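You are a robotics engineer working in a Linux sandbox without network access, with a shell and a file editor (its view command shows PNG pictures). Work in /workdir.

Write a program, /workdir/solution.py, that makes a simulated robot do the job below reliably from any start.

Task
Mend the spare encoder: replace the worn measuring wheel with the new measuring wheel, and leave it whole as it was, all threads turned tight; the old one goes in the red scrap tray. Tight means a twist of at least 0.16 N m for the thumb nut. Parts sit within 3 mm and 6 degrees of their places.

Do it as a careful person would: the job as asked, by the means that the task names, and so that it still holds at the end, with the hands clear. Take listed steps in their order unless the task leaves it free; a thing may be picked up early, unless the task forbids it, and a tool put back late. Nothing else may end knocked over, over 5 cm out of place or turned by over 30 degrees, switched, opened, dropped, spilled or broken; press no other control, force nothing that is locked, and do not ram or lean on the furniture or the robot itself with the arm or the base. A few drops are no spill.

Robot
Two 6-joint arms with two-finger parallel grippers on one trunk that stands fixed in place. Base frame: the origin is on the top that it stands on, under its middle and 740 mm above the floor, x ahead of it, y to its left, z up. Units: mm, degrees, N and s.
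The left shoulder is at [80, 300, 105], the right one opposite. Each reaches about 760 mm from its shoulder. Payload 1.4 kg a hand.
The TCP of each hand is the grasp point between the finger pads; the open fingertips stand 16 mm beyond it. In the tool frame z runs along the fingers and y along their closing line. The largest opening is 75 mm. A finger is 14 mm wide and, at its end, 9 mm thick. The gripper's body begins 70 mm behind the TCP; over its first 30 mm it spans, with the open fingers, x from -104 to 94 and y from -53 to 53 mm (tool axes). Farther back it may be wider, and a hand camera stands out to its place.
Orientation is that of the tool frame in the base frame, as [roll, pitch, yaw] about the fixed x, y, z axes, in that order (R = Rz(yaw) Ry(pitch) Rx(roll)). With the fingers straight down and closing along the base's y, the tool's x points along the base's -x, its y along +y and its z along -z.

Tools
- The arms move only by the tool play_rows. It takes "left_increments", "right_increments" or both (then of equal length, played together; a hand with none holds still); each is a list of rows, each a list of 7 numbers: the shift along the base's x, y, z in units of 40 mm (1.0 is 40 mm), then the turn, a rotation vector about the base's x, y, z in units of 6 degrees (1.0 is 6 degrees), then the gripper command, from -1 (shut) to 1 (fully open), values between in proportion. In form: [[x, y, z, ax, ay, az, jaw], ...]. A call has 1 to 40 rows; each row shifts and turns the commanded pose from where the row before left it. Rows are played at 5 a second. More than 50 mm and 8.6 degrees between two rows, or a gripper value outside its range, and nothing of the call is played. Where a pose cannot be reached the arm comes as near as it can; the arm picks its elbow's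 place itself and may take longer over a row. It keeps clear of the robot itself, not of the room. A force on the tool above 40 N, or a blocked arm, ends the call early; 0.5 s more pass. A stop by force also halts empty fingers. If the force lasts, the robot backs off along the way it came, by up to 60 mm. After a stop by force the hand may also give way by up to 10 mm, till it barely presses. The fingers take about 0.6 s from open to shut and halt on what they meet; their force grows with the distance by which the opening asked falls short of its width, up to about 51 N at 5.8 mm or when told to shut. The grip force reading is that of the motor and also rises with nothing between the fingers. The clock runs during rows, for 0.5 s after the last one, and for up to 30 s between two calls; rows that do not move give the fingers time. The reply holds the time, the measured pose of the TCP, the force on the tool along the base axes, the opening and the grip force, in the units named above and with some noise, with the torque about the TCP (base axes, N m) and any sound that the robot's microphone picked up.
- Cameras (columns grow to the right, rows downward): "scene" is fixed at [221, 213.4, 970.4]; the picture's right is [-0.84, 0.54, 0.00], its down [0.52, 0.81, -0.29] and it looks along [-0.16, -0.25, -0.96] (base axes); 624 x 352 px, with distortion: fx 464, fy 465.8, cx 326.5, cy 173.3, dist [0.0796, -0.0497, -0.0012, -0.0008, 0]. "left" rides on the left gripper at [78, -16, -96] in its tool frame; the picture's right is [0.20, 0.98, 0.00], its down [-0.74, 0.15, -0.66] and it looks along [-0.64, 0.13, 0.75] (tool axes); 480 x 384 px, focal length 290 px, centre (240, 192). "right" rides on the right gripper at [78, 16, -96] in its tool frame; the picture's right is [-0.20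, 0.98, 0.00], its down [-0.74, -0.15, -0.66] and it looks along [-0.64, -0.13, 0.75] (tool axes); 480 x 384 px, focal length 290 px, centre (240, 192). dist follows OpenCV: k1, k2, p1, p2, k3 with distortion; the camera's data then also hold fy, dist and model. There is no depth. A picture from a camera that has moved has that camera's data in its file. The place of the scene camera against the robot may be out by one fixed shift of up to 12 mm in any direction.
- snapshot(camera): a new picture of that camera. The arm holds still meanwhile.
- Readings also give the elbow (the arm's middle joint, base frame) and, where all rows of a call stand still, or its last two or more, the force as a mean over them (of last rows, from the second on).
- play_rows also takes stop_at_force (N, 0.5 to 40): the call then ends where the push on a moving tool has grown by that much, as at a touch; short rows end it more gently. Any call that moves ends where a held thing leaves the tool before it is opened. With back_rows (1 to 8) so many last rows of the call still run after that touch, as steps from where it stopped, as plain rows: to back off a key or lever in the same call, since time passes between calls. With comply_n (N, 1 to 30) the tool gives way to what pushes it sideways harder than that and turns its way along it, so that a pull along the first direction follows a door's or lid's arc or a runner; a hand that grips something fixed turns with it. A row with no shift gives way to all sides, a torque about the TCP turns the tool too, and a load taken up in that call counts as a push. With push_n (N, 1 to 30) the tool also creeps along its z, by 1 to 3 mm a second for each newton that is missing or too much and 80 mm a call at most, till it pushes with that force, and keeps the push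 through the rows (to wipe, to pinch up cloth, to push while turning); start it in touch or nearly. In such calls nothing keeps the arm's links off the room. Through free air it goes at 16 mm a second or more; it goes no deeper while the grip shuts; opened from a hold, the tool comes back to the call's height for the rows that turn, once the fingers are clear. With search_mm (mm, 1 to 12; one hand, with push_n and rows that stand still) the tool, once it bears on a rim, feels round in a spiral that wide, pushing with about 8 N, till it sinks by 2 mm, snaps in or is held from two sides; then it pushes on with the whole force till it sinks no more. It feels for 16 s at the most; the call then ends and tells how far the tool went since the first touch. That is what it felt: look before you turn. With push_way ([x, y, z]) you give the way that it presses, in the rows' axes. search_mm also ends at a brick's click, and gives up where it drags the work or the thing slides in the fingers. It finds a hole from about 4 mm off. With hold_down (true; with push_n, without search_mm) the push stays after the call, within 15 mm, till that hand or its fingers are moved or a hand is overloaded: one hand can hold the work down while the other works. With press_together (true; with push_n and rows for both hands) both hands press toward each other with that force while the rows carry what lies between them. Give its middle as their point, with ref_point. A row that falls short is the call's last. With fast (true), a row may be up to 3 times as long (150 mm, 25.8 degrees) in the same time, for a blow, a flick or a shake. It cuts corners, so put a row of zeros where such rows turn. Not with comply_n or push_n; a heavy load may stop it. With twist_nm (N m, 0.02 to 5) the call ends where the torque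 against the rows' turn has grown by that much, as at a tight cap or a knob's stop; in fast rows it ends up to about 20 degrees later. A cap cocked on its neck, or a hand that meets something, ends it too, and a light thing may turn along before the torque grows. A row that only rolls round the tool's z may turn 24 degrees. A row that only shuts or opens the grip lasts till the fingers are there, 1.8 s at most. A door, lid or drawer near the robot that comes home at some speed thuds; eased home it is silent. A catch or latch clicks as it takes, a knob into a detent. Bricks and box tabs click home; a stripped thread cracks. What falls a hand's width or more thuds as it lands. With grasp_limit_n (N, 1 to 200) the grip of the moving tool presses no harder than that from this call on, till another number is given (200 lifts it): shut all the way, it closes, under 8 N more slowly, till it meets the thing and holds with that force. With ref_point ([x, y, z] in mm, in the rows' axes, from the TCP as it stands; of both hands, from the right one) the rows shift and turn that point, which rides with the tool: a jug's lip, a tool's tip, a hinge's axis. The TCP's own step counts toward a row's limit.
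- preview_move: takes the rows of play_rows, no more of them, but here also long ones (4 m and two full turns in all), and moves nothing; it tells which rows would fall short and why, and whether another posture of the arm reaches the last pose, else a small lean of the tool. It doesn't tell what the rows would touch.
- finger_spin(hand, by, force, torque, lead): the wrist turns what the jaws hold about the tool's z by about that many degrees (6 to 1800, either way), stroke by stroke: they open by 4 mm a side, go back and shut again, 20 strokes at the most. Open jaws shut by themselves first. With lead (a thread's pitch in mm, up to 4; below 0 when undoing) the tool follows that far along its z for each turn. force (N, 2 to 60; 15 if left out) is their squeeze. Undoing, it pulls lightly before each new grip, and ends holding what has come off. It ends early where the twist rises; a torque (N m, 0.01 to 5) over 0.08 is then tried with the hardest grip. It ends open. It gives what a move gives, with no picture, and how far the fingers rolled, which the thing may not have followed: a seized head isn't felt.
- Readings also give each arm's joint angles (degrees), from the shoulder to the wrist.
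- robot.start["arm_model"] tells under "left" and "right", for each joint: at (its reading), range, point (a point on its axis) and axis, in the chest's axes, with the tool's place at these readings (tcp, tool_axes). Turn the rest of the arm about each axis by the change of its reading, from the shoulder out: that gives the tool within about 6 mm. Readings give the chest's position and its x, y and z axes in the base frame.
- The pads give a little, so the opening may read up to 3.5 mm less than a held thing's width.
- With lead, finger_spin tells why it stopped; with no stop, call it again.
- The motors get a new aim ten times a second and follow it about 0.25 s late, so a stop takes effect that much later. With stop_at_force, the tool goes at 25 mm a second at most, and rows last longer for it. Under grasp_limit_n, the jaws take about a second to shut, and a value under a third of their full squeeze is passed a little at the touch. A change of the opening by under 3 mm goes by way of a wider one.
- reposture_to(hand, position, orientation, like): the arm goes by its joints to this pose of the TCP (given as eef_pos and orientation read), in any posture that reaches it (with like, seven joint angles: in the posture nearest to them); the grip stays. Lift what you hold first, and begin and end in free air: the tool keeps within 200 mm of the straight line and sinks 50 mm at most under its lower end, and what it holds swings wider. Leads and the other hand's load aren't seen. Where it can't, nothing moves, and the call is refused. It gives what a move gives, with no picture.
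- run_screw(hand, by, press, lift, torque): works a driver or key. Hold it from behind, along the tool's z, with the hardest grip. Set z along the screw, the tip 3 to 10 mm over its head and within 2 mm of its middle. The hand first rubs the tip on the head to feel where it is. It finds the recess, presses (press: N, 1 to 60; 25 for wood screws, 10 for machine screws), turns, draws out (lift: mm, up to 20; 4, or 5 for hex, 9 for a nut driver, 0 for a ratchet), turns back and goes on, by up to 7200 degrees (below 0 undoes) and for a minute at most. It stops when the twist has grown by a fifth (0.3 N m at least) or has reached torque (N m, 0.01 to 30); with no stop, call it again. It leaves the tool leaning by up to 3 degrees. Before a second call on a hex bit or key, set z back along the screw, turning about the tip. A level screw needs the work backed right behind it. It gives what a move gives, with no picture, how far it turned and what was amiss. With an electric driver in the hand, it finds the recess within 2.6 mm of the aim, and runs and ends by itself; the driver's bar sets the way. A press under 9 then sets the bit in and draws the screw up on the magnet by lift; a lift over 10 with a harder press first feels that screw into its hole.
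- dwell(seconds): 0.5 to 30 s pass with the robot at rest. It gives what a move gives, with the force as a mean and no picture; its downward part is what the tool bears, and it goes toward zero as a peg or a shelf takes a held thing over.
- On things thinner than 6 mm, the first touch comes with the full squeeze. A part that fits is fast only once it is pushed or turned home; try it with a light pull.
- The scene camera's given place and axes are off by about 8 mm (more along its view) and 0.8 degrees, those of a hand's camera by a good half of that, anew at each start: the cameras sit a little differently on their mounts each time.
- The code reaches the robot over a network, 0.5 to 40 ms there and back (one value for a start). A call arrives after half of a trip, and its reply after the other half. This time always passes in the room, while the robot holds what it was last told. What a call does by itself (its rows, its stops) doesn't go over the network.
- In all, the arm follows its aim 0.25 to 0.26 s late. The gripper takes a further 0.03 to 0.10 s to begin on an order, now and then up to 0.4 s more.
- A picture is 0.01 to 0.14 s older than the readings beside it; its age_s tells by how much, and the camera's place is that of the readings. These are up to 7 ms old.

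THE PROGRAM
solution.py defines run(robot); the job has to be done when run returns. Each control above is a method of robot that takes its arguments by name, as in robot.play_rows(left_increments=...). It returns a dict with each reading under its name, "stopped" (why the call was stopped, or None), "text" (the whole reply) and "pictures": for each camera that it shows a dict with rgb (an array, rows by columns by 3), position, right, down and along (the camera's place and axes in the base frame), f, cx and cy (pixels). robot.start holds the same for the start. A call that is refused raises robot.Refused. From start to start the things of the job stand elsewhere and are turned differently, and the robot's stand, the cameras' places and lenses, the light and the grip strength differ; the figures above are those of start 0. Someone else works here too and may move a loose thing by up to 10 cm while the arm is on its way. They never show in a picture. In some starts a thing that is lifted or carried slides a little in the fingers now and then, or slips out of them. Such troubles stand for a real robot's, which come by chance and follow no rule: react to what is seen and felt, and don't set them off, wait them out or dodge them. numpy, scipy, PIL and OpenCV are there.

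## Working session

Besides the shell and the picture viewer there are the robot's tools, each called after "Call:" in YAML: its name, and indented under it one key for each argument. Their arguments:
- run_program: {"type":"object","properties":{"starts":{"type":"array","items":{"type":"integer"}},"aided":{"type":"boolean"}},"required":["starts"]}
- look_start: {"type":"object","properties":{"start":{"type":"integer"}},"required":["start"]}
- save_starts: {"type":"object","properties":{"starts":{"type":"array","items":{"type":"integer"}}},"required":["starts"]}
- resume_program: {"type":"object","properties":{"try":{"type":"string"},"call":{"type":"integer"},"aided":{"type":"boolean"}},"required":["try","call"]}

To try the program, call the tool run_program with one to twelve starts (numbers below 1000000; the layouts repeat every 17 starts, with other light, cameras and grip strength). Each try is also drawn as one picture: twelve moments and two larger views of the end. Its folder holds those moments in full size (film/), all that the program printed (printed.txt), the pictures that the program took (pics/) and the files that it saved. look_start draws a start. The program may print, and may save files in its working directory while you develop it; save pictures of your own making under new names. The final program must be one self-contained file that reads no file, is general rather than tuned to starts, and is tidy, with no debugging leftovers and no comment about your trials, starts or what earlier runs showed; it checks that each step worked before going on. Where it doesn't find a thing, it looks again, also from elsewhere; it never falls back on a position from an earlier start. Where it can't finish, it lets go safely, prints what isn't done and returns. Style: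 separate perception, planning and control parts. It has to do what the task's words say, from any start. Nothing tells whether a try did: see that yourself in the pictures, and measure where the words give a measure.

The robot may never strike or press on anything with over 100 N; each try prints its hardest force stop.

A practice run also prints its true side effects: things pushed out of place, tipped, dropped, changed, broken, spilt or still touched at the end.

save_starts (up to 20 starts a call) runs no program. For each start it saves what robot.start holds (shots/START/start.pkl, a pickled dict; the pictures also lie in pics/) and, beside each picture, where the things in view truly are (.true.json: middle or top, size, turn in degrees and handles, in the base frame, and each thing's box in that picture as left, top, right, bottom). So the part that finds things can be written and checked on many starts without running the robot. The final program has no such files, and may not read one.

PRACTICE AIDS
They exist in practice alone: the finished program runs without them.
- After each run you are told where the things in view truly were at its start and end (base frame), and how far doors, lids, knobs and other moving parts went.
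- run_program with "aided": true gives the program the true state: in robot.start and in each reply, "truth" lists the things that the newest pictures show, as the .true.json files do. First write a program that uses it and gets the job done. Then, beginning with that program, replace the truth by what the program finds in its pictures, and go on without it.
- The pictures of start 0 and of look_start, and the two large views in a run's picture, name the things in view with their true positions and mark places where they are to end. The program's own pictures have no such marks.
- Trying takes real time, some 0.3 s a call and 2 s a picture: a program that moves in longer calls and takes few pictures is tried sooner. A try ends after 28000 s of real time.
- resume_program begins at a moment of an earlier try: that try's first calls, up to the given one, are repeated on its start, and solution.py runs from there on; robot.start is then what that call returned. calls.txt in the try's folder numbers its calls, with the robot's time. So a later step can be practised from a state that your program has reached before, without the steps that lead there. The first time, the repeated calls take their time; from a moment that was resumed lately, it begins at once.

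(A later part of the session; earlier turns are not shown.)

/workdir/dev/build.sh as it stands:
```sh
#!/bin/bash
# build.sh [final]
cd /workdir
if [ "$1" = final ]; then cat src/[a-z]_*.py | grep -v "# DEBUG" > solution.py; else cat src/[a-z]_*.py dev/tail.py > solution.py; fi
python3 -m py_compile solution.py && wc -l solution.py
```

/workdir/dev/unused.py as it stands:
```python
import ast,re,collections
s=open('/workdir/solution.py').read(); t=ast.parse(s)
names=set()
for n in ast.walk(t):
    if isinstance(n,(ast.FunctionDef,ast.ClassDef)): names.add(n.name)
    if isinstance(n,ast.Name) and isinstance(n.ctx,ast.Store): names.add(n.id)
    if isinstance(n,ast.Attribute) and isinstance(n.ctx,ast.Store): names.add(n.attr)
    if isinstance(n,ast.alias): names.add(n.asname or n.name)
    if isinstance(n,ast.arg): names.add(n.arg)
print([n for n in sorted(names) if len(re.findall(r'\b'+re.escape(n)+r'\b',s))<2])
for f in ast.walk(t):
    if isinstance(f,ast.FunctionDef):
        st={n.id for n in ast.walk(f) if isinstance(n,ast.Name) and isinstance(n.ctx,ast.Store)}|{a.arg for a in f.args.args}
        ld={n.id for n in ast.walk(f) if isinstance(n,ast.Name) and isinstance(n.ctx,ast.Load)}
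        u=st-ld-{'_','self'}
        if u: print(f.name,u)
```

```bash
cd /workdir && n=$(grep -n "new wheel was dropped" runs/047_start416/trace.txt | head -1 | cut -d: -f1); sed -n "$((n-2)),$((n+110))p" runs/047_start416/trace.txt | grep -v "preview" | cut -c1-250
```

```text
248 grip<_perch<_over<slide_on<fit<persist t420.2 l d[0. 0. 0. 0. 0. 0.] p[120.3, 27.5, 141.5] o[-177.4, 8.9, 153.4] F[0.3, 0.0, 0.0] Mz0.04 w44.5 g0.0 
249 rise<_perch<_over<slide_on<fit<persist t421.8 l d[ 0.   0.  45.6  0.   0.   0. ] p[122.2, 27.4, 174.3] o[-178.0, 8.3, 153.7] F[-1.0, 1.1, -0.9] Mz-0.05 w44.5 g0.0 
## Setback: the new wheel was dropped on purpose.
251 travel<travel<go<visit_encoder<locate<persist t423.9 l d[  2.7   0.2 -19.   -4.9  -2.3 -33.1] p[127.5, 27.4, 155.1] o[-177.0, 12.2, 121.7] F[1.6, -3.5, 2.7] Mz0.05 w44.5 g0.0 
252 look<sight_encoder<visit_encoder<locate<persist left new m [123, 33, 110] y114 t49; clamp [256, 73, 5] y-72 t0; thumb [205, 146, 11] y-2 t0; worn  [246, -130, 16] y-106 t0
## fix [21.7  4.1 -2.7  1.7 -1.4  0.3] 0.91 53
## spindle new wheel [ 0.1 -1.4 14.3  2.3 -2.2  0. ] 0.34 29
254 travel<travel<go_to_rest<wide_views<search<locat t432.2 l d[177.7 266.6 -33.8   2.8  12.6  60.4] p[300.8, 293.5, 121.7] o[-176.8, 0.7, -178.3] F[-2.1, -1.4, 0.5] Mz-0.01 w44.5 g0.1 
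255 scene_view<wide_views<search<locate<persist scene new m [130, 30, 78] y150 t0; clamp [256, 73, 5] y-72 t0; thumb [205, 146, 11] y-2 t0; worn  [246, -130, 16] y-106 t0
## spot new wheel None 0.04
256 look<wide_views<search<locate<persist left new m [130, 30, 78] y150 t0; clamp [256, 73, 5] y-72 t0; thumb [205, 146, 11] y-2 t0; worn  [246, -130, 16] y-106 t0
## spot new wheel None 0.0
259 travel<travel<go<wide_views<search<locate<persis t434.7 l d[-80.4   4.3   9.1   0.5  -0.7  -0.2] p[225.4, 297.5, 131.8] o[-176.6, 1.5, -178.4] F[1.5, -0.1, 1.9] Mz0.06 w44.5 g0.1 
260 look<wide_views<search<locate<persist left new m [130, 30, 78] y150 t0; clamp [256, 73, 5] y-72 t0; thumb [205, 146, 11] y-2 t0; worn  [246, -130, 16] y-106 t0
## spot new wheel None 0.0
261 scene_view<wide_views<search<locate<persist scene new m [130, 30, 78] y150 t0; clamp [256, 73, 5] y-72 t0; thumb [205, 146, 11] y-2 t0; worn  [246, -130, 16] y-106 t0
## spot new wheel None 0.04
264 travel<travel<go<wide_views<search<locate<persis t438.4 l d[ -38.6 -106.1    0.    -0.    -0.3  -40. ] p[184.1, 192.1, 129.9] o[-176.7, 0.9, 141.8] F[0.5, -2.2, 0.6] Mz0.07 w44.5 g0.0 
265 look<wide_views<search<locate<persist left new m [130, 30, 78] y150 t0; clamp [256, 73, 5] y-72 t0; thumb [205, 146, 11] y-2 t0; worn  [246, -130, 16] y-106 t0
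## spot new wheel None 0.2
266 scene_view<wide_views<search<locate<persist scene new m [130, 30, 78] y150 t0; clamp [256, 73, 5] y-72 t0; thumb [205, 146, 11] y-2 t0; worn  [246, -130, 16] y-106 t0
## spot new wheel None 0.04
269 travel<travel<go<wide_views<search<locate<persis t442.1 l d[-97.7 -56.4   0.   -0.2  -0.1 -40. ] p[86.1, 137.1, 128.8] o[-176.6, 0.8, 101.9] F[1.4, 2.3, -3.3] Mz-0.03 w44.5 g0.0 
270 look<wide_views<search<locate<persist left new m [130, 30, 78] y150 t0; clamp [256, 73, 5] y-72 t0; thumb [205, 146, 11] y-2 t0; worn  [246, -130, 16] y-106 t0
## spot new wheel None 0.27
271 scene_view<wide_views<search<locate<persist scene new m [130, 30, 78] y150 t0; clamp [256, 73, 5] y-72 t0; thumb [205, 146, 11] y-2 t0; worn  [246, -130, 16] y-106 t0
## spot new wheel None 0.04
274 travel<travel<go<wide_views<search<locate<persis t445.8 l d[-111.2   19.6    0.    -0.3    0.1  -40. ] p[-23.0, 159.1, 129.1] o[-176.6, 0.5, 62.0] F[1.2, 1.2, -1.8] Mz0.04 w44.5 g0.0 
275 look<wide_views<search<locate<persist left new m [130, 30, 78] y150 t0; clamp [256, 73, 5] y-72 t0; thumb [205, 146, 11] y-2 t0; worn  [246, -130, 16] y-106 t0
## spot new wheel None 0.18
276 scene_view<wide_views<search<locate<persist scene new m [130, 30, 78] y150 t0; clamp [256, 73, 5] y-72 t0; thumb [205, 146, 11] y-2 t0; worn  [246, -130, 16] y-106 t0
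## spot new wheel None 0.1
278 travel<travel<go_to_rest<use<wide_views<search<l t452.3 l d[327.9 138.6  -9.1   2.4   0.6 120.2] p[300.1, 294.3, 122.0] o[-176.3, 0.2, -178.8] F[-3.6, 0.0, -1.3] Mz-0.03 w44.5 g0.1 
279 look<wide_views<search<locate<persist right new m [130, 30, 78] y150 t0; clamp [256, 73, 5] y-72 t0; thumb [205, 146, 11] y-2 t0; worn  [246, -130, 16] y-106 t0
## spot new wheel None 0.0
282 travel<travel<go<wide_views<search<locate<persis t454.4 r d[-80.9  -4.2  10.6  -0.4  -1.2   0.2] p[219.5, -292.4, 144.9] o[177.1, 2.3, 176.2] F[1.5, 1.5, 2.2] Mz-0.02 w38.7 g0.1 
283 look<wide_views<search<locate<persist right new m [130, 30, 78] y150 t0; clamp [256, 73, 5] y-72 t0; thumb [205, 146, 11] y-2 t0; worn  [246, -130, 16] y-106 t0
## spot new wheel None 0.0
284 scene_view<wide_views<search<locate<persist scene new m [130, 30, 78] y150 t0; clamp [256, 73, 5] y-72 t0; thumb [205, 146, 11] y-2 t0; worn  [246, -130, 16] y-106 t0
## spot new wheel None 0.04
287 travel<travel<go<wide_views<search<locate<persis t457.1 r d[-38.6 106.1   0.   -0.1   0.1  40. ] p[177.3, -188.5, 143.1] o[176.7, 1.6, -144.4] F[-1.1, -2.3, -2.9] Mz0.02 w38.7 g0.0 
288 look<wide_views<search<locate<persist right new m [130, 30, 78] y150 t0; clamp [256, 73, 5] y-72 t0; thumb [205, 146, 11] y-2 t0; worn  [246, -130, 16] y-106 t0
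## spot new wheel None 0.3
289 scene_view<wide_views<search<locate<persist scene new m [130, 30, 78] y150 t0; clamp [256, 73, 5] y-72 t0; thumb [205, 146, 11] y-2 t0; worn  [246, -130, 16] y-106 t0
## spot new wheel None 0.01
292 travel<travel<go<wide_views<search<locate<persis t460.7 r d[-97.7  56.4  -0.    0.1   0.   40. ] p[81.7, -132.8, 143.5] o[176.7, 1.8, -104.8] F[0.8, -1.5, -2.4] Mz-0.04 w38.7 g0.0 
293 look<wide_views<search<locate<persist right new m [130, 30, 78] y150 t0; clamp [256, 73, 5] y-72 t0; thumb [205, 146, 11] y-2 t0; worn  [246, -130, 16] y-106 t0
## spot new wheel None 0.07
294 scene_view<wide_views<search<locate<persist scene new m [130, 30, 78] y150 t0; clamp [256, 73, 5] y-72 t0; thumb [205, 146, 11] y-2 t0; worn  [246, -130, 16] y-106 t0
## spot new wheel None 0.01
## Setback: the new wheel is nowhere to be seen.
310 travel<travel<go_to_rest<persist t465.4 r d[ 217.2 -158.3  -10.6   -0.2    1.2  -80.2] p[297.1, -289.2, 132.5] o[177.0, 0.9, 176.2] F[-4.0, 1.3, -3.2] Mz-0.01 w38.7 g0.0 
312 travel<travel<go<visit_encoder<locate<persist t469.2 l d[-177.1 -267.4   34.1   -3.4  -12.2  -90.5] p[125.4, 27.7, 155.8] o[-177.4, 13.6, 91.3] F[-1.1, 3.6, -3.1] Mz0.05 w44.5 g0.0 
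313 look<sight_encoder<visit_encoder<locate<persist left new m [130, 30, 78] y150 t0; clamp [256, 73, 5] y-72 t0; thumb [205, 146, 11] y-2 t0; worn  [246, -130, 16] y-106 t0
## fix [22.1  4.  -2.2  1.7 -1.   0.3] 0.93 98
## spindle new wheel [-0.  -0.1 -0.1  0.2  0.2 -0. ] 0.95 78
## hover left [276.9  68.7  17.3] heading 0 lean 0 rank 0
315 travel<travel<hover<take_from_table<take<fit<per t474.0 l d[129.2  41.4 -93.2  11.1   6.7  41.1] p[254.7, 65.1, 69.9] o[-177.0, 2.0, 131.2] F[-1.1, 1.2, 2.3] Mz-0.08 w44.5 g0.0 
316 look<sight_on_table<take_from_table<take<fit<per left new m [130, 30, 78] y150 t0; clamp [256, 73, 5] y-72 t0; thumb [205, 146, 11] y-2 t0; worn  [246, -130, 16] y-106 t0
## table washer [276.1  73.3  -2.8] 0 59 0.94 45
## hover left [276.1  73.3  14.5] heading 0 lean 0 rank 0
318 travel<travel<hover<take_from_table<take<fit<per t475.3 l d[ -0.8   4.6 -12.8   0.    0.    0.5] p[254.2, 71.0, 55.2] o[-177.0, 1.6, 132.0] F[1.4, -1.6, 2.2] Mz-0.03 w44.5 g0.0 
319 _steer<lower<take_from_table<take<fit<persist t476.0 l d[ -0.2  -1.2 -12.    0.9  -0.7  -0.8] p[255.4, 72.1, 44.2] o[-178.1, 1.6, 131.7] F[1.4, -0.8, 2.4] Mz-0.03 w44.5 g0.1 
320 _steer<lower<take_from_table<take<fit<persist t476.7 l d[ -1.   -2.  -10.5   0.4  -0.1  -0.6] p[254.6, 69.5, 33.1] o[-178.2, 1.5, 131.2] F[-0.6, 1.5, 2.0] Mz0.02 w44.5 g0.1 
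321 look<sight_on_table<take_from_table<take<fit<per left new m [130, 30, 78] y150 t0; clamp [256, 73, 5] y-72 t0; thumb [205, 146, 11] y-2 t0; worn  [246, -130, 16] y-106 t0
## table washer [274.6  72.6  -2. ] 0 43 0.98 47
322 _steer<lower<lower_round<take_from_table<take<fi t477.5 l d[-1.5 -0.7 -6.   0.3 -0.1 -0.2] p[253.2, 68.3, 27.9] o[-178.7, 1.5, 130.6] F[0.5, 0.2, 2.3] Mz-0.01 w44.5 g0.0 
323 _steer<lower<lower_round<take_from_table<take<fi t478.2 l d[-0.5  0.2 -6.   0.   0.1  0.2] p[252.8, 68.6, 22.0] o[-178.7, 1.5, 130.6] F[1.2, -0.7, 1.6] Mz-0.04 w44.5 g0.1 
324 _steer<lower<lower_round<take_from_table<take<fi t478.9 l d[-0.2 -0.  -6.   0.   0.1  0.2] p[252.0, 67.4, 16.3] o[-178.7, 1.0, 130.8] F[3.3, -1.4, 2.7] Mz-0.06 w44.5 g0.1 
325 _steer<lower<lower_round<take_from_table<take<fi t479.7 l d[ 0.4  0.8 -2.3 -0.2 -0.1  0. ] p[252.2, 67.6, 16.1] o[-178.7, 1.0, 130.8] F[2.1, -1.0, 4.1] Mz0.01 w44.5 g0.1 
326 _steer<lower<lower_round<take_from_table<take<fi t480.4 l d[ 0.   0.  -2.1  0.   0.   0. ] p[252.3, 67.7, 16.0] o[-178.7, 1.0, 130.9] F[1.0, -1.1, 5.2] Mz-0.02 w44.5 g0.1 
327 _steer<lower<lower_round<take_from_table<take<fi t481.1 l d[ 0.  0. -2.  0.  0.  0.] p[252.3, 67.7, 15.9] o[-178.7, 1.0, 130.9] F[1.9, -1.5, 7.1] Mz-0.03 w44.5 g0.1 
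328 _steer<lower<lower_round<take_from_table<take<fi t481.8 l d[ 0.  0. -2.  0.  0.  0.] p[252.5, 67.8, 15.5] o[-178.7, 1.0, 130.9] F[2.5, -2.4, 9.0] Mz-0.06 w44.5 g0.0 
## miss [ 0.   0.7  2.  -0.3 -0.1 -0.1] 7.6
329 relax<ease_off<lower_round<take_from_table<take< t482.5 l d[0.  0.  8.6 0.  0.  0. ] p[252.5, 67.7, 16.1] o[-178.7, 1.0, 130.9] F[3.4, -1.1, 4.1] Mz-0.03 w44.5 g0.1 
330 ease_off<lower_round<take_from_table<take<fit<pe t483.2 l d[0.  0.  1.5 0.  0.  0. ] p[252.4, 67.9, 16.3] o[-178.7, 1.0, 130.9] F[1.5, -0.9, 2.4] Mz-0.05 w44.5 g0.1 
331 ease_off<lower_round<take_from_table<take<fit<pe t484.0 l d[0.  0.  1.5 0.  0.  0. ] p[252.4, 67.9, 16.3] o[-178.7, 1.0, 130.9] F[2.3, -1.4, 1.3] Mz-0.02 w44.5 g0.0 
332 ease_off<lower_round<take_from_table<take<fit<pe t484.7 l d[0.  0.  1.5 0.  0.  0. ] p[253.2, 68.3, 16.4] o[-178.6, 1.1, 131.0] F[4.5, -5.3, 2.3] Mz0.09 w44.5 g0.0 
```

```bash
cd /workdir && n=$(grep -n "worn wheel slipped" runs/047_start380/trace.txt | head -1 | cut -d: -f1); sed -n "$((n-8)),$((n+100))p" runs/047_start380/trace.txt | grep -v "preview" | cut -c1-250
```

```text
196 _steer<lower<lower_round<reach_for_seated<lift_o t367.6 r d[ 0.1 -0.4 -6.  -0.2 -0.1 -0.1] p[137.9, 18.8, 103.9] o[179.5, 6.0, -61.7] F[1.0, -0.4, 3.2] Mz-0.02 w39.5 g0.1 
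197 _steer<lower<lower_round<reach_for_seated<lift_o t368.3 r d[ 0.2 -0.1 -4.2 -0.1 -0.2 -0.2] p[138.0, 19.4, 99.8] o[179.3, 5.6, -61.7] F[-0.3, -0.1, 2.0] Mz-0.02 w39.5 g0.0 
## miss [ 0.2 -0.7 -0.1  0.4 -0.2 -0.3] 0.0
198 grip<grasp<lift_off<_lift_off<take<scrap<persist t369.5 r d[0. 0. 0. 0. 0. 0.] p[138.4, 19.1, 98.9] o[179.3, 5.6, -61.8] F[0.3, 2.7, 4.3] Mz-0.03 w20.7 g56.6 
199 rise<lift_clear<lift_off<_lift_off<take<scrap<pe t372.2 r d[ 0.   0.  62.8  0.   0.   0. ] p[138.5, 16.3, 156.4] o[179.1, 5.3, -61.8] F[-0.3, -8.6, -6.2] Mz0.05 w20.7 g56.7 
## hover right [ 214.1 -149.9   33.1] heading 0 lean 8 rank 0
201 travel<travel<hover<hover_with_load<put_in_tray< t375.5 r d[ 100.3 -176.4  -36.     0.2   -1.9  -77.9] p[216.8, -86.2, 133.1] o[179.7, 4.9, -108.4] F[-2.7, -2.9, -2.7] Mz-0.03 w0.1 g43.7 stopped in row 14 (right hand): the held thing left the too
## Setback: the worn wheel slipped out of the fingers.
202 grip<withdraw<free_hand<persist t377.0 r d[0. 0. 0. 0. 0. 0.] p[217.0, -86.4, 133.1] o[179.7, 4.9, -108.4] F[0.5, 1.1, 0.3] Mz0.01 w16.3 g0.0 
204 travel<travel<go_to_rest<persist t380.0 r d[  96.6 -221.1   -3.2   -2.8    7.4  -73.9] p[312.8, -304.0, 130.1] o[-179.2, -3.0, 178.8] F[-4.0, 0.3, -1.6] Mz0.01 w16.3 g0.0 
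206 travel<travel<go<visit_encoder<locate<persist t384.0 l d[-178.4 -265.5   38.8   -3.   -11.5  -90.4] p[119.8, 25.2, 153.5] o[179.8, 16.1, 90.1] F[-0.7, 3.1, -3.0] Mz0.03 w45.8 g0.1 
207 look<sight_encoder<visit_encoder<locate<persist left new m [122, 191, 12] y-83 t0; clamp [258, 63, 5] y-79 t0; thumb [208, 141, 11] y-3 t0; worn  [222, -47, 12] y180 t0
## fix [-1.   7.5 -5.6  3.7 -1.8 -0.3] 0.9 80
## spindle worn wheel [ 1.   0.4 -0.8 -2.1 -1.6  0. ] 0.19 8
209 travel<travel<go_to_rest<wide_views<search<locat t390.4 l d[177.3 265.7 -37.9   1.3  11.6  90.2] p[294.7, 289.7, 115.9] o[-178.9, 3.2, 179.0] F[-4.2, -1.2, -3.4] Mz-0.02 w45.8 g0.0 
210 scene_view<wide_views<search<locate<persist scene new m [122, 191, 12] y-83 t0; clamp [258, 63, 5] y-79 t0; thumb [208, 141, 11] y-3 t0; worn  [222, -47, 12] y180 t0
## spot worn wheel [207.1 -46.9   0. ] 0.84
## hover right [206.4 -48.   29.9] heading 0 lean 8 rank 0
212 travel<travel<hover<study<take_from_table<take<s t394.0 r d[-84.5 251.2  -8.2   6.2  -7.1  58.5] p[230.4, -52.9, 121.4] o[-179.2, 5.5, -123.1] F[3.1, 3.1, 0.8] Mz0.03 w74.8 g0.0 
213 look<study<take_from_table<take<scrap<persist right new m [122, 191, 12] y-83 t0; clamp [258, 63, 5] y-79 t0; thumb [208, 141, 11] y-3 t0; worn  [222, -47, 12] y180 t0
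## spot worn wheel [206.3 -49.7   0. ] 0.76
## hover right [206.6 -51.   29.9] heading 45 lean 8 rank 0
215 travel<travel<hover<study<take_from_table<take<s t396.6 r d[ 0.2 -3.   0.   0.2  1.8 44.8] p[232.0, -56.7, 120.8] o[179.6, 5.6, -79.2] F[-0.8, 0.0, -0.8] Mz-0.08 w74.8 g0.1 
216 look<study<take_from_table<take<scrap<persist right new m [122, 191, 12] y-83 t0; clamp [258, 63, 5] y-79 t0; thumb [208, 141, 11] y-3 t0; worn  [222, -47, 12] y180 t0
## spot worn wheel [210.6 -51.8   0. ] 0.56
## lying worn wheel [(73, 0, -16), (23, 13, 170), (18, 165, -118), (17, 49, -130), (14, 16, -29), (13, 156, -106), (13, 19, -85)] [203.7 -47.5  -1.7] [np.float64(0.75)]
## lying worn wheel [(141, 1, -94), (52, 7, 173), (41, 7, 3), (26, 158, -91), (8, 120, 2), (7, 178, -114), (-8, 20, -79)] [203.7 -48.9  -2.8] [np.float64(0.69)]
## hover right [203.7 -50.1  27.4] heading 30 lean 8 rank 0
218 travel<travel<hover<take_from_table<take<scrap<p t401.3 r d[ -3.    0.9 -40.5   0.   -0.6 -14.5] p[226.9, -54.4, 85.1] o[-179.8, 6.5, -92.4] F[1.7, 1.1, 2.0] Mz0.07 w40.0 g0.1 
219 look<sight_on_table<take_from_table<take<scrap<p right new m [122, 191, 12] y-83 t0; clamp [258, 63, 5] y-79 t0; thumb [208, 141, 11] y-3 t0; worn  [222, -47, 12] y180 t0
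## table worn wheel [204.6 -47.1  -2.9] 1 -97 0.88 42
## hover right [204.6 -48.4  27.4] heading 31 lean 8 rank 0
221 travel<travel<hover<take_from_table<take<scrap<p t402.8 r d[  0.9   1.7 -10.   -0.    0.    1.2] p[228.2, -52.4, 76.7] o[-179.5, 6.6, -92.0] F[-0.4, -3.0, 0.8] Mz0.03 w40.0 g0.1 
222 _steer<lower<take_from_table<take<scrap<persist t403.7 r d[ -0.8  -2.9 -12.   -0.6   0.3  -0.2] p[226.8, -55.5, 64.5] o[180.0, 5.9, -91.9] F[0.8, 0.3, 3.0] Mz0.04 w40.0 g0.1 
223 _steer<lower<take_from_table<take<scrap<persist t404.4 r d[  0.2  -0.7 -12.   -0.1  -0.   -0.3] p[227.2, -56.3, 52.8] o[-180.0, 5.9, -92.1] F[0.1, 1.0, 0.8] Mz-0.01 w40.0 g0.1 
224 _steer<lower<take_from_table<take<scrap<persist t405.2 r d[-0.1 -0.1 -4.7 -0.1 -0.  -0.2] p[227.4, -56.0, 47.8] o[-180.0, 6.0, -92.1] F[0.0, 0.7, 2.3] Mz0.02 w40.0 g0.1 
225 look<sight_on_table<take_from_table<take<scrap<p right new m [122, 191, 12] y-83 t0; clamp [258, 63, 5] y-79 t0; thumb [208, 141, 11] y-3 t0; worn  [222, -47, 12] y180 t0
## table worn wheel [204.9 -47.7  -2.3] 0 116 0.84 38
226 _steer<lower<lower_round<take_from_table<take<sc t406.0 r d[-0.  -0.8 -6.  -0.2 -0.  -0.2] p[227.9, -56.2, 42.0] o[180.0, 5.5, -92.4] F[0.0, 0.5, 3.1] Mz-0.03 w40.0 g0.1 
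227 _steer<lower<lower_round<take_from_table<take<sc t406.8 r d[-0.4 -0.7 -6.   0.2 -0.   0.1] p[226.9, -57.2, 34.5] o[180.0, 5.6, -92.4] F[1.9, 5.7, 2.7] Mz-0.09 w40.0 g0.2 
228 _steer<lower<lower_round<take_from_table<take<sc t407.6 r d[ 0.3  0.  -3.1  0.1 -0.   0.1] p[227.1, -57.5, 31.4] o[-179.9, 5.7, -92.4] F[-0.2, 1.3, 2.4] Mz-0.07 w40.0 g0.0 
## miss [0.2 0.3 0.  0.1 0.  0.1] 0.0
229 grip<grasp<take_from_table<take<scrap<persist t408.7 r d[0. 0. 0. 0. 0. 0.] p[227.0, -57.5, 31.4] o[-179.9, 5.7, -92.4] F[-2.2, -0.5, 1.7] Mz0.01 w21.0 g57.3 
230 rise<take_from_table<take<scrap<persist t410.0 r d[ 0.  0. 33.  0.  0.  0.] p[225.4, -61.0, 54.7] o[179.3, 4.3, -92.5] F[0.0, 0.4, -3.3] Mz-0.04 w21.0 g57.0 
231 look<take_from_table<take<scrap<persist right new m [122, 191, 12] y-83 t0; clamp [258, 63, 5] y-79 t0; thumb [208, 141, 11] y-3 t0; worn  [220, -50, 35] y180 t2
## held worn wheel 1.0 32 [ 2.   0.1 29.6] [-8.  -0.2]
## bore in hand -0.9 15.6
## hover right [ 213.3 -150.5   33.6] heading 0 lean 8 rank 0
233 travel<travel<hover<hover_with_load<put_in_tray< t413.3 r d[  9.4 -96.9  61.9   0.2  -1.6 -46.3] p[236.9, -153.4, 120.9] o[-178.8, 6.1, -137.8] F[1.3, 2.2, 0.2] Mz0.06 w21.0 g57.3 
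234 look<put_in_tray<scrap<persist right new m [122, 191, 12] y-83 t0; clamp [258, 63, 5] y-79 t0; thumb [208, 141, 11] y-3 t0; worn  [234, -143, 103] y134 t1
## held worn wheel 1.0 33 [ 2.   0.1 29.6] [-8.  -0.1]
## bore in hand 0.8 20.3
## spot scrap tray [ 213.1 -149.4    0. ] 0.74
235 _steer<lower<set_down<put_in_tray<scrap<persist t414.3 r d[ -2.   -3.9 -15.   -0.   -0.   -1. ] p[234.6, -158.6, 108.0] o[-178.8, 5.7, -138.9] F[5.7, 4.1, 1.3] Mz0.11 w21.0 g57.2 
236 _steer<lower<set_down<put_in_tray<scrap<persist t415.1 r d[ -0.4  -0.3 -15.    0.2  -0.3  -0.2] p[233.7, -158.4, 93.7] o[-178.8, 5.9, -139.1] F[3.0, 2.1, 1.2] Mz0.08 w21.0 g57.2 
237 _steer<lower<set_down<put_in_tray<scrap<persist t415.8 r d[  0.2  -0.4 -15.    0.1  -0.1  -0.1] p[234.2, -158.4, 80.2] o[-178.8, 6.5, -139.2] F[2.1, 2.2, 3.1] Mz0.03 w21.0 g57.1 
238 _steer<lower<set_down<put_in_tray<scrap<persist t416.6 r d[ -0.1  -0.4 -15.   -0.2   0.2  -0. ] p[233.4, -158.8, 66.5] o[-178.8, 6.8, -139.2] F[0.5, 1.1, 1.5] Mz0.04 w21.0 g57.4 
239 _steer<lower<set_down<put_in_tray<scrap<persist t417.3 r d[ 0.4 -0.2 -9.2 -0.3  0.3 -0. ] p[234.0, -159.2, 56.9] o[-178.8, 6.2, -139.6] F[0.3, 1.2, 2.4] Mz0.01 w21.0 g56.8 
240 _steer<lower<set_down<put_in_tray<scrap<persist t418.0 r d[ 0.   0.1 -5.  -0.1  0.   0.3] p[234.5, -158.9, 52.3] o[-178.8, 6.1, -139.5] F[-0.2, 0.6, 2.5] Mz0.01 w21.0 g57.2 
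241 _steer<lower<set_down<put_in_tray<scrap<persist t418.8 r d[-0.3 -0.1 -5.  -0.  -0.   0.2] p[233.6, -159.2, 47.2] o[-178.8, 6.1, -139.5] F[-0.4, 1.0, 0.7] Mz0.0 w21.0 g56.8 
242 _steer<lower<set_down<put_in_tray<scrap<persist t419.5 r d[ 0.3  0.1 -5.  -0.  -0.   0.2] p[234.6, -158.8, 42.0] o[-178.5, 6.1, -139.3] F[0.8, -0.7, 2.1] Mz-0.01 w21.0 g56.8 
243 _steer<lower<set_down<put_in_tray<scrap<persist t420.2 r d[-0.4 -0.2 -5.   0.1  0.1  0.1] p[233.7, -160.0, 36.6] o[-178.6, 6.2, -139.5] F[-0.8, 1.2, 1.8] Mz-0.04 w21.0 g57.2 
244 _steer<lower<set_down<put_in_tray<scrap<persist t421.0 r d[ 0.2  0.7 -5.   0.   0.1  0.2] p[234.3, -159.7, 33.8] o[-178.5, 6.1, -139.3] F[-0.7, 1.0, 3.4] Mz-0.06 w21.0 g57.6 
245 _steer<lower<set_down<put_in_tray<scrap<persist t421.7 r d[ 0.  0. -5.  0.  0.  0.] p[234.3, -159.6, 33.7] o[-178.5, 6.1, -139.2] F[-0.1, -0.6, 8.0] Mz-0.01 w21.0 g57.3 
## set down [ 213.5 -150.1    0.3] 0
246 relax<ease_off<set_down<put_in_tray<scrap<persis t422.4 r d[0.  0.  8.1 0.  0.  0. ] p[233.9, -159.2, 34.1] o[-178.5, 6.1, -139.1] F[-0.3, 1.0, -1.9] Mz0.01 w21.0 g57.1 
247 ease_off<set_down<put_in_tray<scrap<persist t423.2 r d[0.  0.  1.5 0.  0.  0. ] p[234.4, -159.8, 34.0] o[-178.5, 6.1, -139.3] F[-3.3, -1.8, -0.5] Mz-0.05 w21.0 g57.0 
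248 ease_off<set_down<put_in_tray<scrap<persist t423.9 r d[0.  0.  1.5 0.  0.  0. ] p[233.9, -160.2, 34.1] o[-178.5, 5.9, -139.2] F[-1.6, -0.8, -1.3] Mz-0.02 w21.0 g57.2 
249 ease_off<set_down<put_in_tray<scrap<persist t424.6 r d[0.  0.  1.5 0.  0.  0. ] p[232.2, -161.5, 34.3] o[-178.5, 5.4, -139.2] F[-1.7, -1.0, -1.2] Mz-0.01 w21.0 g57.5 
250 ease_off<set_down<put_in_tray<scrap<persist t425.4 r d[0.  0.  1.5 0.  0.  0. ] p[231.5, -162.1, 34.8] o[-178.5, 5.2, -139.2] F[-0.7, -0.9, -3.1] Mz0.01 w21.0 g56.7 
251 ease_off<set_down<put_in_tray<scrap<persist t426.1 r d[0.  0.  1.5 0.  0.  0. ] p[231.6, -162.0, 35.9] o[-178.5, 5.1, -139.2] F[-1.4, -1.0, -3.2] Mz-0.04 w21.0 g56.9 
252 grip<release<set_down<put_in_tray<scrap<persist t427.2 r d[0. 0. 0. 0. 0. 0.] p[231.6, -161.9, 36.6] o[-178.6, 5.1, -139.1] F[-2.0, -0.9, -1.1] Mz-0.02 w38.7 g0.0 
253 rise<set_down<put_in_tray<scrap<persist t428.6 r d[ 0.   0.  36.8  0.   0.   0. ] p[232.1, -162.7, 71.9] o[-178.6, 4.9, -139.1] F[-4.7, -2.0, -4.5] Mz-0.03 w38.7 g0.1 
254 look<sight_on_table<put_in_tray<scrap<persist right new m [122, 191, 12] y-83 t0; clamp [258, 63, 5] y-79 t0; thumb [208, 141, 11] y-3 t0; worn  [230, -154, 16] y133 t0
## table worn wheel [ 210.3 -153.8    1. ] 0 48 1.0 48
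## spot scrap tray [ 211.5 -146.8    0. ] 0.49
256 travel<travel<go_to_rest<use<take_from_table<tak t431.4 r d[  79.8 -144.1   54.3   -4.4    7.8  -42.7] p[313.5, -305.8, 130.9] o[-178.7, -2.8, 178.8] F[-3.8, 0.8, -2.0] Mz0.03 w38.7 g0.0 
```

```bash
cd /workdir && rm -rf src_v8pre && cp -r src src_v8 && dev/build.sh final && python3 dev/unused.py; awk 'length>120' solution.py; grep -n "DEBUG\|truth\|open(\|pickle\|start [0-9]\|trial" solution.py; grep -n "print(" solution.py; grep -n "#" solution.py | grep -v "=====" | cut -c1-150; cp solution.py final_v3.py; python3 -m pyflakes solution.py 2>&1 | head
```

```text
1948 solution.py
['run']
model {'eye'}
1917:                print(f"Setback: {reason}.")
1932:                print(f"The {self.hand.side} hand could not be cleared: {reason}.")
1945:        print(f"Stopped: {reason}.  Not done:", "; ".join(f"{verb} the {part.name}" for verb, _, part in steps))
1948:        print("Done: the new wheel is on, the thumb nut is tight and the worn wheel is in the tray.")
26:# Geometry: poses are 4 x 4 matrices
110:# Perception: pictures, and fitting a model's edges to them
132:        self.backdrop = None        # an earlier picture from the same place
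343:# Perception: the shapes of the fingers, the encoder and its parts
351:    solids: tuple           # upright cylinders: radius, foot, top
352:    rings: tuple            # circles that show sharply from above: radius, height, side, channel, sign
353:    outline: tuple          # cylinders whose outlines show from any side: radius, foot, top, channel, sign
354:    hollows: tuple          # dark circles on its ends: radius, height, channel
355:    tilts: tuple            # at which it can rest on a flat top
356:    seat: float             # height of its underside on the encoder
357:    tip_height: float       # of the fingertips above its underside, in the usual grip
359:    grip_lean: float = 0.0  # leaning fingers let the arm reach higher
428:FOOT_PLATE_HALF = (33.0, 100.0)        # of the plate under each arm
433:GLAND_REACH, GLAND_TOP = 50.0, 44.0     # the cable gland points at one of the plate's long sides
435:SHAFT_TOP, STUD_TOP = 86.0, 110.0      # where a wheel bears whose flats do not match, and one that is off centre
436:THREAD_START, PITCH = 107.0, 1.25      # where the nut's underside stands once it has taken the thread
438:# A finger's outline as its camera sees it, in tool axes, y counted outwards from its pad.
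503:        if stack and stack[0][1] < stack[0][0].seat + 3:      # a wheel above its seat may be cocked
552:        # The wheel's rings are easily taken for one another, which tilts the fit.
649:# Perception: searching the table top by colour, with any camera
755:# Planning: grips, routes and places to lay things down
759:LOW_TRAVEL = 45.0                       # least height of the fingertips or the load on the way
760:LEAST_GAP, AMPLE_GAP = -15.0, 20.0      # as the generous balls below measure it
762:OTHER_LEANS = (-10.0, 22.0, 38.0)       # for places near an arm's foot, far from it, or beside something tall
763:PULL, HOOK_RADIUS, HOOK_OPENING = 35.0, 23.0, 2.0   # for drawing a wheel out of a corner by its disc
764:TABLE_BACK = -55.0                      # the edge of the top that the robot stands on
765:PACES = ((1, 1), (0.4, 1), (2.5, 1), (1, 0.3), (1, 3), (0.4, 3), (2.5, 0.3))    # of swing and roll: early under 1
767:# Balls (x, y, z, radius) that fill a finger, y counted from its pad, and one half of the gripper, camera and wrist.
771:WRIST, MOTOR_OFFSET, MOTOR_RADIUS = (-45, 0, -165), 55.0, 45.0      # this motor does not roll with the gripper
820:    level = found @ pose(turn=(0, 0, bearing(across) - 90))         # the same pose with its y level
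866:        self.feet, self.origin = feet, np.zeros(3)      # the arms' feet in the base frame, and that frame's place
867:        self.bounds = rest_extent + (30, 50)            # the room is known to be free only as far as the hands rest
870:        self.ruled_out = []                             # places where a thing was sought in vain
871:        self.tumbled = set()                            # parts that may not be upright
872:        self.laid = set()                               # parts that lie where a hand has set them down
979:            inward = -np.degrees(np.arcsin(tool[:3, 2] @ direction(natural)))      # the wrist hardly bends that way
1045:        lean_paces = (4 if start[2, 3] > target[2, 3] else 0.25, 0)     # low down the wrist is freest
1070:# Control: one hand, moved in the true frame
1075:TOUCH_LEAD = 6.0            # the arm presses with about 1 N for each mm by which the command leads
1078:BACKLASH = 10.0             # lead that friction may swallow where the way reverses
1097:        self.error, self.error_bearing = np.zeros(6), 0.0       # how far the tool truly lies from its reading
1098:        self.lag = None                                         # how far it trails the command on its way down
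1099:        self.droop = 8.0                                        # and on its way up
1100:        self.trail = []                                         # the routes by which it came from its rest
1101:        self.load, self.hold = None, None                       # the part held, and its pose in the tool frame
1364:# The job
1369:SNUG_TWIST, FINAL_TWIST = 0.15, 0.4     # both beyond what the joints' friction shows
1376:        self.hand = self.fitter = self.hands[0]     # the one at work, and the one that takes the encoder apart
1378:        self.backdrop = None                        # the scene at the start, less all that is loose
1379:        self.attempt = 0                            # how often the present step has failed
1381:    # ----- moving
1409:            while (way := self.route(rest)) is None and hand.trail:     # the only way out may be the way in
1465:    # ----- looking
1605:            least_share = np.interp(lean_of(self.hand.tool), (10, 35), (0.6, 0.45))     # a flat view blurs the rings
1638:    # ----- taking and putting
1775:    # ----- work on the spindle
1808:            # A wheel that binds on the shaft is twisted by the fingers, and slides home when they open.
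1875:    # ----- the steps, each of which can begin from wherever its part is
1944:    except Exception as reason:     # whatever went wrong, the hands must still let go and clear off
python3.13: No module named pyflakes
```

Call:
run_program:
  starts: [420,421,422,423,424,425,426,427,428,429,430,431]
  aided: false

```text
start 420: the program ran to its end; ended at 709 s after 420 calls; force stops 0; side effects: none; picture: runs/048_start420/film.png
truly, at the start (base frame, mm): new measuring wheel middle [38.0, 120.0, 12.0], turned -104.0 degrees; thumb nut middle [130.0, 30.0, 111.0], turned -90.0 degrees; worn measuring wheel middle [130.0, 30.0, 78.0], turned -90.0 degrees; red scrap tray top [198.0, -120.0, 4.0], turned -71.0 degrees; scrap tray middle [198.0, -120.0, 14.0], turned -71.0 degrees
truly, at the end (base frame, mm): new measuring wheel middle [130.0, 30.0, 78.0], turned 31.0 degrees; clamp washer middle [130.0, 30.0, 95.0], turned -101.0 degrees; thumb nut middle [130.0, 30.0, 111.0], turned 24.0 degrees; worn measuring wheel middle [200.0, -120.0, 16.0], turned -98.0 degrees; red scrap tray top [198.0, -120.0, 4.0], turned -71.0 degrees; scrap tray middle [198.0, -120.0, 14.0], turned -71.0 degrees
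Done: the new wheel is on, the thumb nut is tight and the worn wheel is in the tray.

start 421: the program ran to its end; ended at 745 s after 715 calls; force stops 1, the hardest at 40 N; side effects: none; picture: runs/048_start421/film.png
truly, at the start (base frame, mm): new measuring wheel middle [14.0, 150.0, 12.0], turned -34.0 degrees; clamp washer middle [130.0, 30.0, 95.0], turned -90.0 degrees; thumb nut middle [130.0, 30.0, 111.0], turned -90.0 degrees; worn measuring wheel middle [130.0, 30.0, 78.0], turned -90.0 degrees; red scrap tray top [229.0, -109.0, 4.0], turned -109.0 degrees; scrap tray middle [229.0, -109.0, 14.0], turned -109.0 degrees
truly, at the end (base frame, mm): new measuring wheel middle [130.0, 30.0, 78.0], turned 92.0 degrees; clamp washer middle [130.0, 30.0, 95.0], turned -97.0 degrees; thumb nut middle [130.0, 30.0, 111.0], turned 25.0 degrees; worn measuring wheel middle [231.0, -108.0, 16.0], turned -101.0 degrees; red scrap tray top [229.0, -109.0, 4.0], turned -109.0 degrees; scrap tray middle [229.0, -109.0, 14.0], turned -109.0 degrees
Setback: the new wheel is not where it was.
Setback: the new wheel had first to be drawn out of a corner.
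Setback: the left arm did not get through (stopped in row 7 (left hand): the arm was blocked; the commanded pose is now the measured one).
Setback: the new wheel slipped out of the fingers.
Done: the new wheel is on, the thumb nut is tight and the worn wheel is in the tray.

start 422: the program ran to its end; ended at 712 s after 399 calls; force stops 0; side effects: none; picture: runs/048_start422/film.png
truly, at the start (base frame, mm): new measuring wheel middle [12.0, 148.0, 12.0], turned -97.0 degrees; thumb nut middle [130.0, 30.0, 111.0], turned -90.0 degrees; worn measuring wheel middle [130.0, 30.0, 78.0], turned -90.0 degrees; red scrap tray top [172.0, -127.0, 4.0], turned -69.0 degrees; scrap tray middle [172.0, -127.0, 14.0], turned -69.0 degrees
truly, at the end (base frame, mm): new measuring wheel middle [130.0, 30.0, 78.0], turned 30.0 degrees; clamp washer middle [130.0, 30.0, 95.0], turned -97.0 degrees; thumb nut middle [130.0, 30.0, 111.0], turned 28.0 degrees; worn measuring wheel middle [176.0, -125.0, 16.0], turned -93.0 degrees; red scrap tray top [172.0, -127.0, 4.0], turned -69.0 degrees; scrap tray middle [172.0, -127.0, 14.0], turned -69.0 degrees
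Done: the new wheel is on, the thumb nut is tight and the worn wheel is in the tray.

start 423: the program ran to its end; ended at 618 s after 391 calls; force stops 0; side effects: none; picture: runs/048_start423/film.png
truly, at the start (base frame, mm): new measuring wheel middle [101.0, 147.0, 12.0], turned -67.0 degrees; thumb nut middle [130.0, 30.0, 111.0], turned -90.0 degrees; worn measuring wheel middle [130.0, 30.0, 78.0], turned -90.0 degrees; red scrap tray top [219.0, -177.0, 4.0], turned -58.0 degrees; scrap tray middle [219.0, -177.0, 14.0], turned -58.0 degrees
truly, at the end (base frame, mm): new measuring wheel middle [130.0, 30.0, 78.0], turned 28.0 degrees; clamp washer middle [129.0, 30.0, 95.0], turned -99.0 degrees; thumb nut middle [130.0, 30.0, 111.0], turned 29.0 degrees; worn measuring wheel middle [224.0, -179.0, 16.0], turned -111.0 degrees; red scrap tray top [219.0, -177.0, 4.0], turned -58.0 degrees; scrap tray middle [219.0, -177.0, 14.0], turned -58.0 degrees
Done: the new wheel is on, the thumb nut is tight and the worn wheel is in the tray.

start 424: the program ran to its end; ended at 720 s after 426 calls; force stops 0; side effects: none; picture: runs/048_start424/film.png
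truly, at the start (base frame, mm): new measuring wheel middle [45.0, 153.0, 12.0], turned -36.0 degrees; clamp washer middle [130.0, 30.0, 95.0], turned -90.0 degrees; thumb nut middle [130.0, 30.0, 111.0], turned -90.0 degrees; worn measuring wheel middle [130.0, 30.0, 78.0], turned -90.0 degrees; red scrap tray top [167.0, -160.0, 4.0], turned -97.0 degrees; scrap tray middle [167.0, -160.0, 14.0], turned -97.0 degrees
truly, at the end (base frame, mm): new measuring wheel middle [130.0, 30.0, 78.0], turned -89.0 degrees; clamp washer middle [129.0, 30.0, 95.0], turned -102.0 degrees; thumb nut middle [130.0, 30.0, 111.0], turned 24.0 degrees; worn measuring wheel middle [176.0, -165.0, 16.0], turned -130.0 degrees; red scrap tray top [167.0, -160.0, 4.0], turned -97.0 degrees; scrap tray middle [167.0, -160.0, 14.0], turned -97.0 degrees
Setback: the new wheel slipped out of the fingers.
Done: the new wheel is on, the thumb nut is tight and the worn wheel is in the tray.

start 425: the program ran to its end; ended at 702 s after 401 calls; force stops 0; side effects: none; picture: runs/048_start425/film.png
truly, at the start (base frame, mm): new measuring wheel middle [151.0, 184.0, 12.0], turned -57.0 degrees; clamp washer middle [130.0, 30.0, 95.0], turned -90.0 degrees; thumb nut middle [130.0, 30.0, 111.0], turned -90.0 degrees; worn measuring wheel middle [130.0, 30.0, 78.0], turned -90.0 degrees; red scrap tray top [245.0, -165.0, 4.0], turned -91.0 degrees; scrap tray middle [245.0, -165.0, 14.0], turned -91.0 degrees
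truly, at the end (base frame, mm): new measuring wheel middle [130.0, 30.0, 78.0], turned -90.0 degrees; clamp washer middle [130.0, 30.0, 95.0], turned -98.0 degrees; thumb nut middle [130.0, 30.0, 111.0], turned 26.0 degrees; worn measuring wheel middle [249.0, -167.0, 16.0], turned -112.0 degrees; red scrap tray top [245.0, -165.0, 4.0], turned -91.0 degrees; scrap tray middle [245.0, -165.0, 14.0], turned -91.0 degrees
Setback: the new wheel is not where it was.
Done: the new wheel is on, the thumb nut is tight and the worn wheel is in the tray.

start 426: the program ran to its end; ended at 711 s after 419 calls; force stops 0; side effects: none; picture: runs/048_start426/film.png
truly, at the start (base frame, mm): new measuring wheel middle [198.0, 184.0, 12.0], turned -65.0 degrees; clamp washer middle [130.0, 30.0, 95.0], turned -90.0 degrees; thumb nut middle [130.0, 30.0, 111.0], turned -90.0 degrees; worn measuring wheel middle [130.0, 30.0, 78.0], turned -90.0 degrees; red scrap tray top [190.0, -190.0, 4.0], turned -103.0 degrees; scrap tray middle [190.0, -190.0, 14.0], turned -103.0 degrees
truly, at the end (base frame, mm): new measuring wheel middle [130.0, 30.0, 78.0], turned -31.0 degrees; clamp washer middle [130.0, 29.0, 95.0], turned -98.0 degrees; thumb nut middle [130.0, 30.0, 111.0], turned 16.0 degrees; worn measuring wheel middle [196.0, -198.0, 16.0], turned -154.0 degrees; red scrap tray top [190.0, -190.0, 4.0], turned -103.0 degrees; scrap tray middle [190.0, -190.0, 14.0], turned -103.0 degrees
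Setback: the new wheel slipped out of the fingers.
Done: the new wheel is on, the thumb nut is tight and the worn wheel is in the tray.

start 427: the program ran to its end; ended at 686 s after 391 calls; force stops 0; side effects: none; picture: runs/048_start427/film.png
truly, at the start (base frame, mm): new measuring wheel middle [172.0, 182.0, 12.0], turned -63.0 degrees; thumb nut middle [130.0, 30.0, 111.0], turned -90.0 degrees; worn measuring wheel middle [130.0, 30.0, 78.0], turned -90.0 degrees; red scrap tray top [228.0, -104.0, 4.0], turned -117.0 degrees; scrap tray middle [228.0, -104.0, 14.0], turned -117.0 degrees
truly, at the end (base frame, mm): new measuring wheel middle [130.0, 30.0, 78.0], turned -29.0 degrees; clamp washer middle [130.0, 30.0, 95.0], turned -97.0 degrees; thumb nut middle [130.0, 30.0, 111.0], turned 30.0 degrees; worn measuring wheel middle [232.0, -100.0, 16.0], turned -101.0 degrees; red scrap tray top [228.0, -104.0, 4.0], turned -117.0 degrees; scrap tray middle [228.0, -104.0, 14.0], turned -117.0 degrees
Done: the new wheel is on, the thumb nut is tight and the worn wheel is in the tray.

start 428: the program ran to its end; ended at 702 s after 393 calls; force stops 0; side effects: none; picture: runs/048_start428/film.png
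truly, at the start (base frame, mm): new measuring wheel middle [-1.0, 140.0, 12.0], turned -55.0 degrees; thumb nut middle [130.0, 30.0, 111.0], turned -90.0 degrees; worn measuring wheel middle [130.0, 30.0, 78.0], turned -90.0 degrees; red scrap tray top [108.0, -138.0, 4.0], turned -98.0 degrees; scrap tray middle [108.0, -138.0, 14.0], turned -98.0 degrees
truly, at the end (base frame, mm): new measuring wheel middle [130.0, 30.0, 78.0], turned 89.0 degrees; clamp washer middle [130.0, 30.0, 95.0], turned -97.0 degrees; thumb nut middle [130.0, 30.0, 111.0], turned 27.0 degrees; worn measuring wheel middle [107.0, -143.0, 16.0], turned -118.0 degrees; red scrap tray top [108.0, -138.0, 4.0], turned -98.0 degrees; scrap tray middle [108.0, -138.0, 14.0], turned -98.0 degrees
Done: the new wheel is on, the thumb nut is tight and the worn wheel is in the tray.

start 429: the program ran to its end; ended at 665 s after 390 calls; force stops 0; side effects: none; picture: runs/048_start429/film.png
truly, at the start (base frame, mm): new measuring wheel middle [203.0, 171.0, 12.0], turned -40.0 degrees; clamp washer middle [130.0, 30.0, 95.0], turned -90.0 degrees; thumb nut middle [130.0, 30.0, 111.0], turned -90.0 degrees; worn measuring wheel middle [130.0, 30.0, 78.0], turned -90.0 degrees; red scrap tray top [207.0, -195.0, 4.0], turned -101.0 degrees; scrap tray middle [207.0, -195.0, 14.0], turned -101.0 degrees
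truly, at the end (base frame, mm): new measuring wheel middle [130.0, 30.0, 78.0], turned -30.0 degrees; clamp washer middle [129.0, 30.0, 95.0], turned -102.0 degrees; thumb nut middle [130.0, 30.0, 111.0], turned 22.0 degrees; worn measuring wheel middle [207.0, -201.0, 16.0], turned -144.0 degrees; red scrap tray top [207.0, -195.0, 4.0], turned -101.0 degrees; scrap tray middle [207.0, -195.0, 14.0], turned -101.0 degrees
Done: the new wheel is on, the thumb nut is tight and the worn wheel is in the tray.

start 430: the program ran to its end; ended at 702 s after 404 calls; force stops 0; side effects: none; picture: runs/048_start430/film.png
truly, at the start (base frame, mm): new measuring wheel middle [142.0, 167.0, 12.0], turned -43.0 degrees; thumb nut middle [130.0, 30.0, 111.0], turned -90.0 degrees; worn measuring wheel middle [130.0, 30.0, 78.0], turned -90.0 degrees; red scrap tray top [239.0, -124.0, 4.0], turned -70.0 degrees; scrap tray middle [239.0, -124.0, 14.0], turned -70.0 degrees
truly, at the end (base frame, mm): new measuring wheel middle [130.0, 30.0, 78.0], turned 28.0 degrees; clamp washer middle [130.0, 30.0, 95.0], turned -97.0 degrees; thumb nut middle [130.0, 30.0, 111.0], turned 29.0 degrees; worn measuring wheel middle [240.0, -124.0, 16.0], turned -104.0 degrees; red scrap tray top [239.0, -124.0, 4.0], turned -70.0 degrees; scrap tray middle [239.0, -124.0, 14.0], turned -70.0 degrees
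Done: the new wheel is on, the thumb nut is tight and the worn wheel is in the tray.

start 431: the program ran to its end; ended at 728 s after 512 calls; force stops 0; side effects: none; picture: runs/048_start431/film.png
truly, at the start (base frame, mm): new measuring wheel middle [122.0, 191.0, 12.0], turned -83.0 degrees; clamp washer middle [130.0, 30.0, 95.0], turned -90.0 degrees; thumb nut middle [130.0, 30.0, 111.0], turned -90.0 degrees; worn measuring wheel middle [130.0, 30.0, 78.0], turned -90.0 degrees; red scrap tray top [222.0, -146.0, 4.0], turned -88.0 degrees; scrap tray middle [222.0, -146.0, 14.0], turned -88.0 degrees
truly, at the end (base frame, mm): new measuring wheel middle [130.0, 30.0, 78.0], turned -90.0 degrees; clamp washer middle [129.0, 30.0, 95.0], turned -80.0 degrees; thumb nut middle [130.0, 30.0, 111.0], turned 29.0 degrees; worn measuring wheel middle [225.0, -148.0, 16.0], turned -103.0 degrees; red scrap tray top [222.0, -146.0, 4.0], turned -88.0 degrees; scrap tray middle [222.0, -146.0, 14.0], turned -88.0 degrees
Setback: the fingers did not get down to the new wheel.
Setback: the washer does not go down the spindle.
Done: the new wheel is on, the thumb nut is tight and the worn wheel is in the tray.
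```

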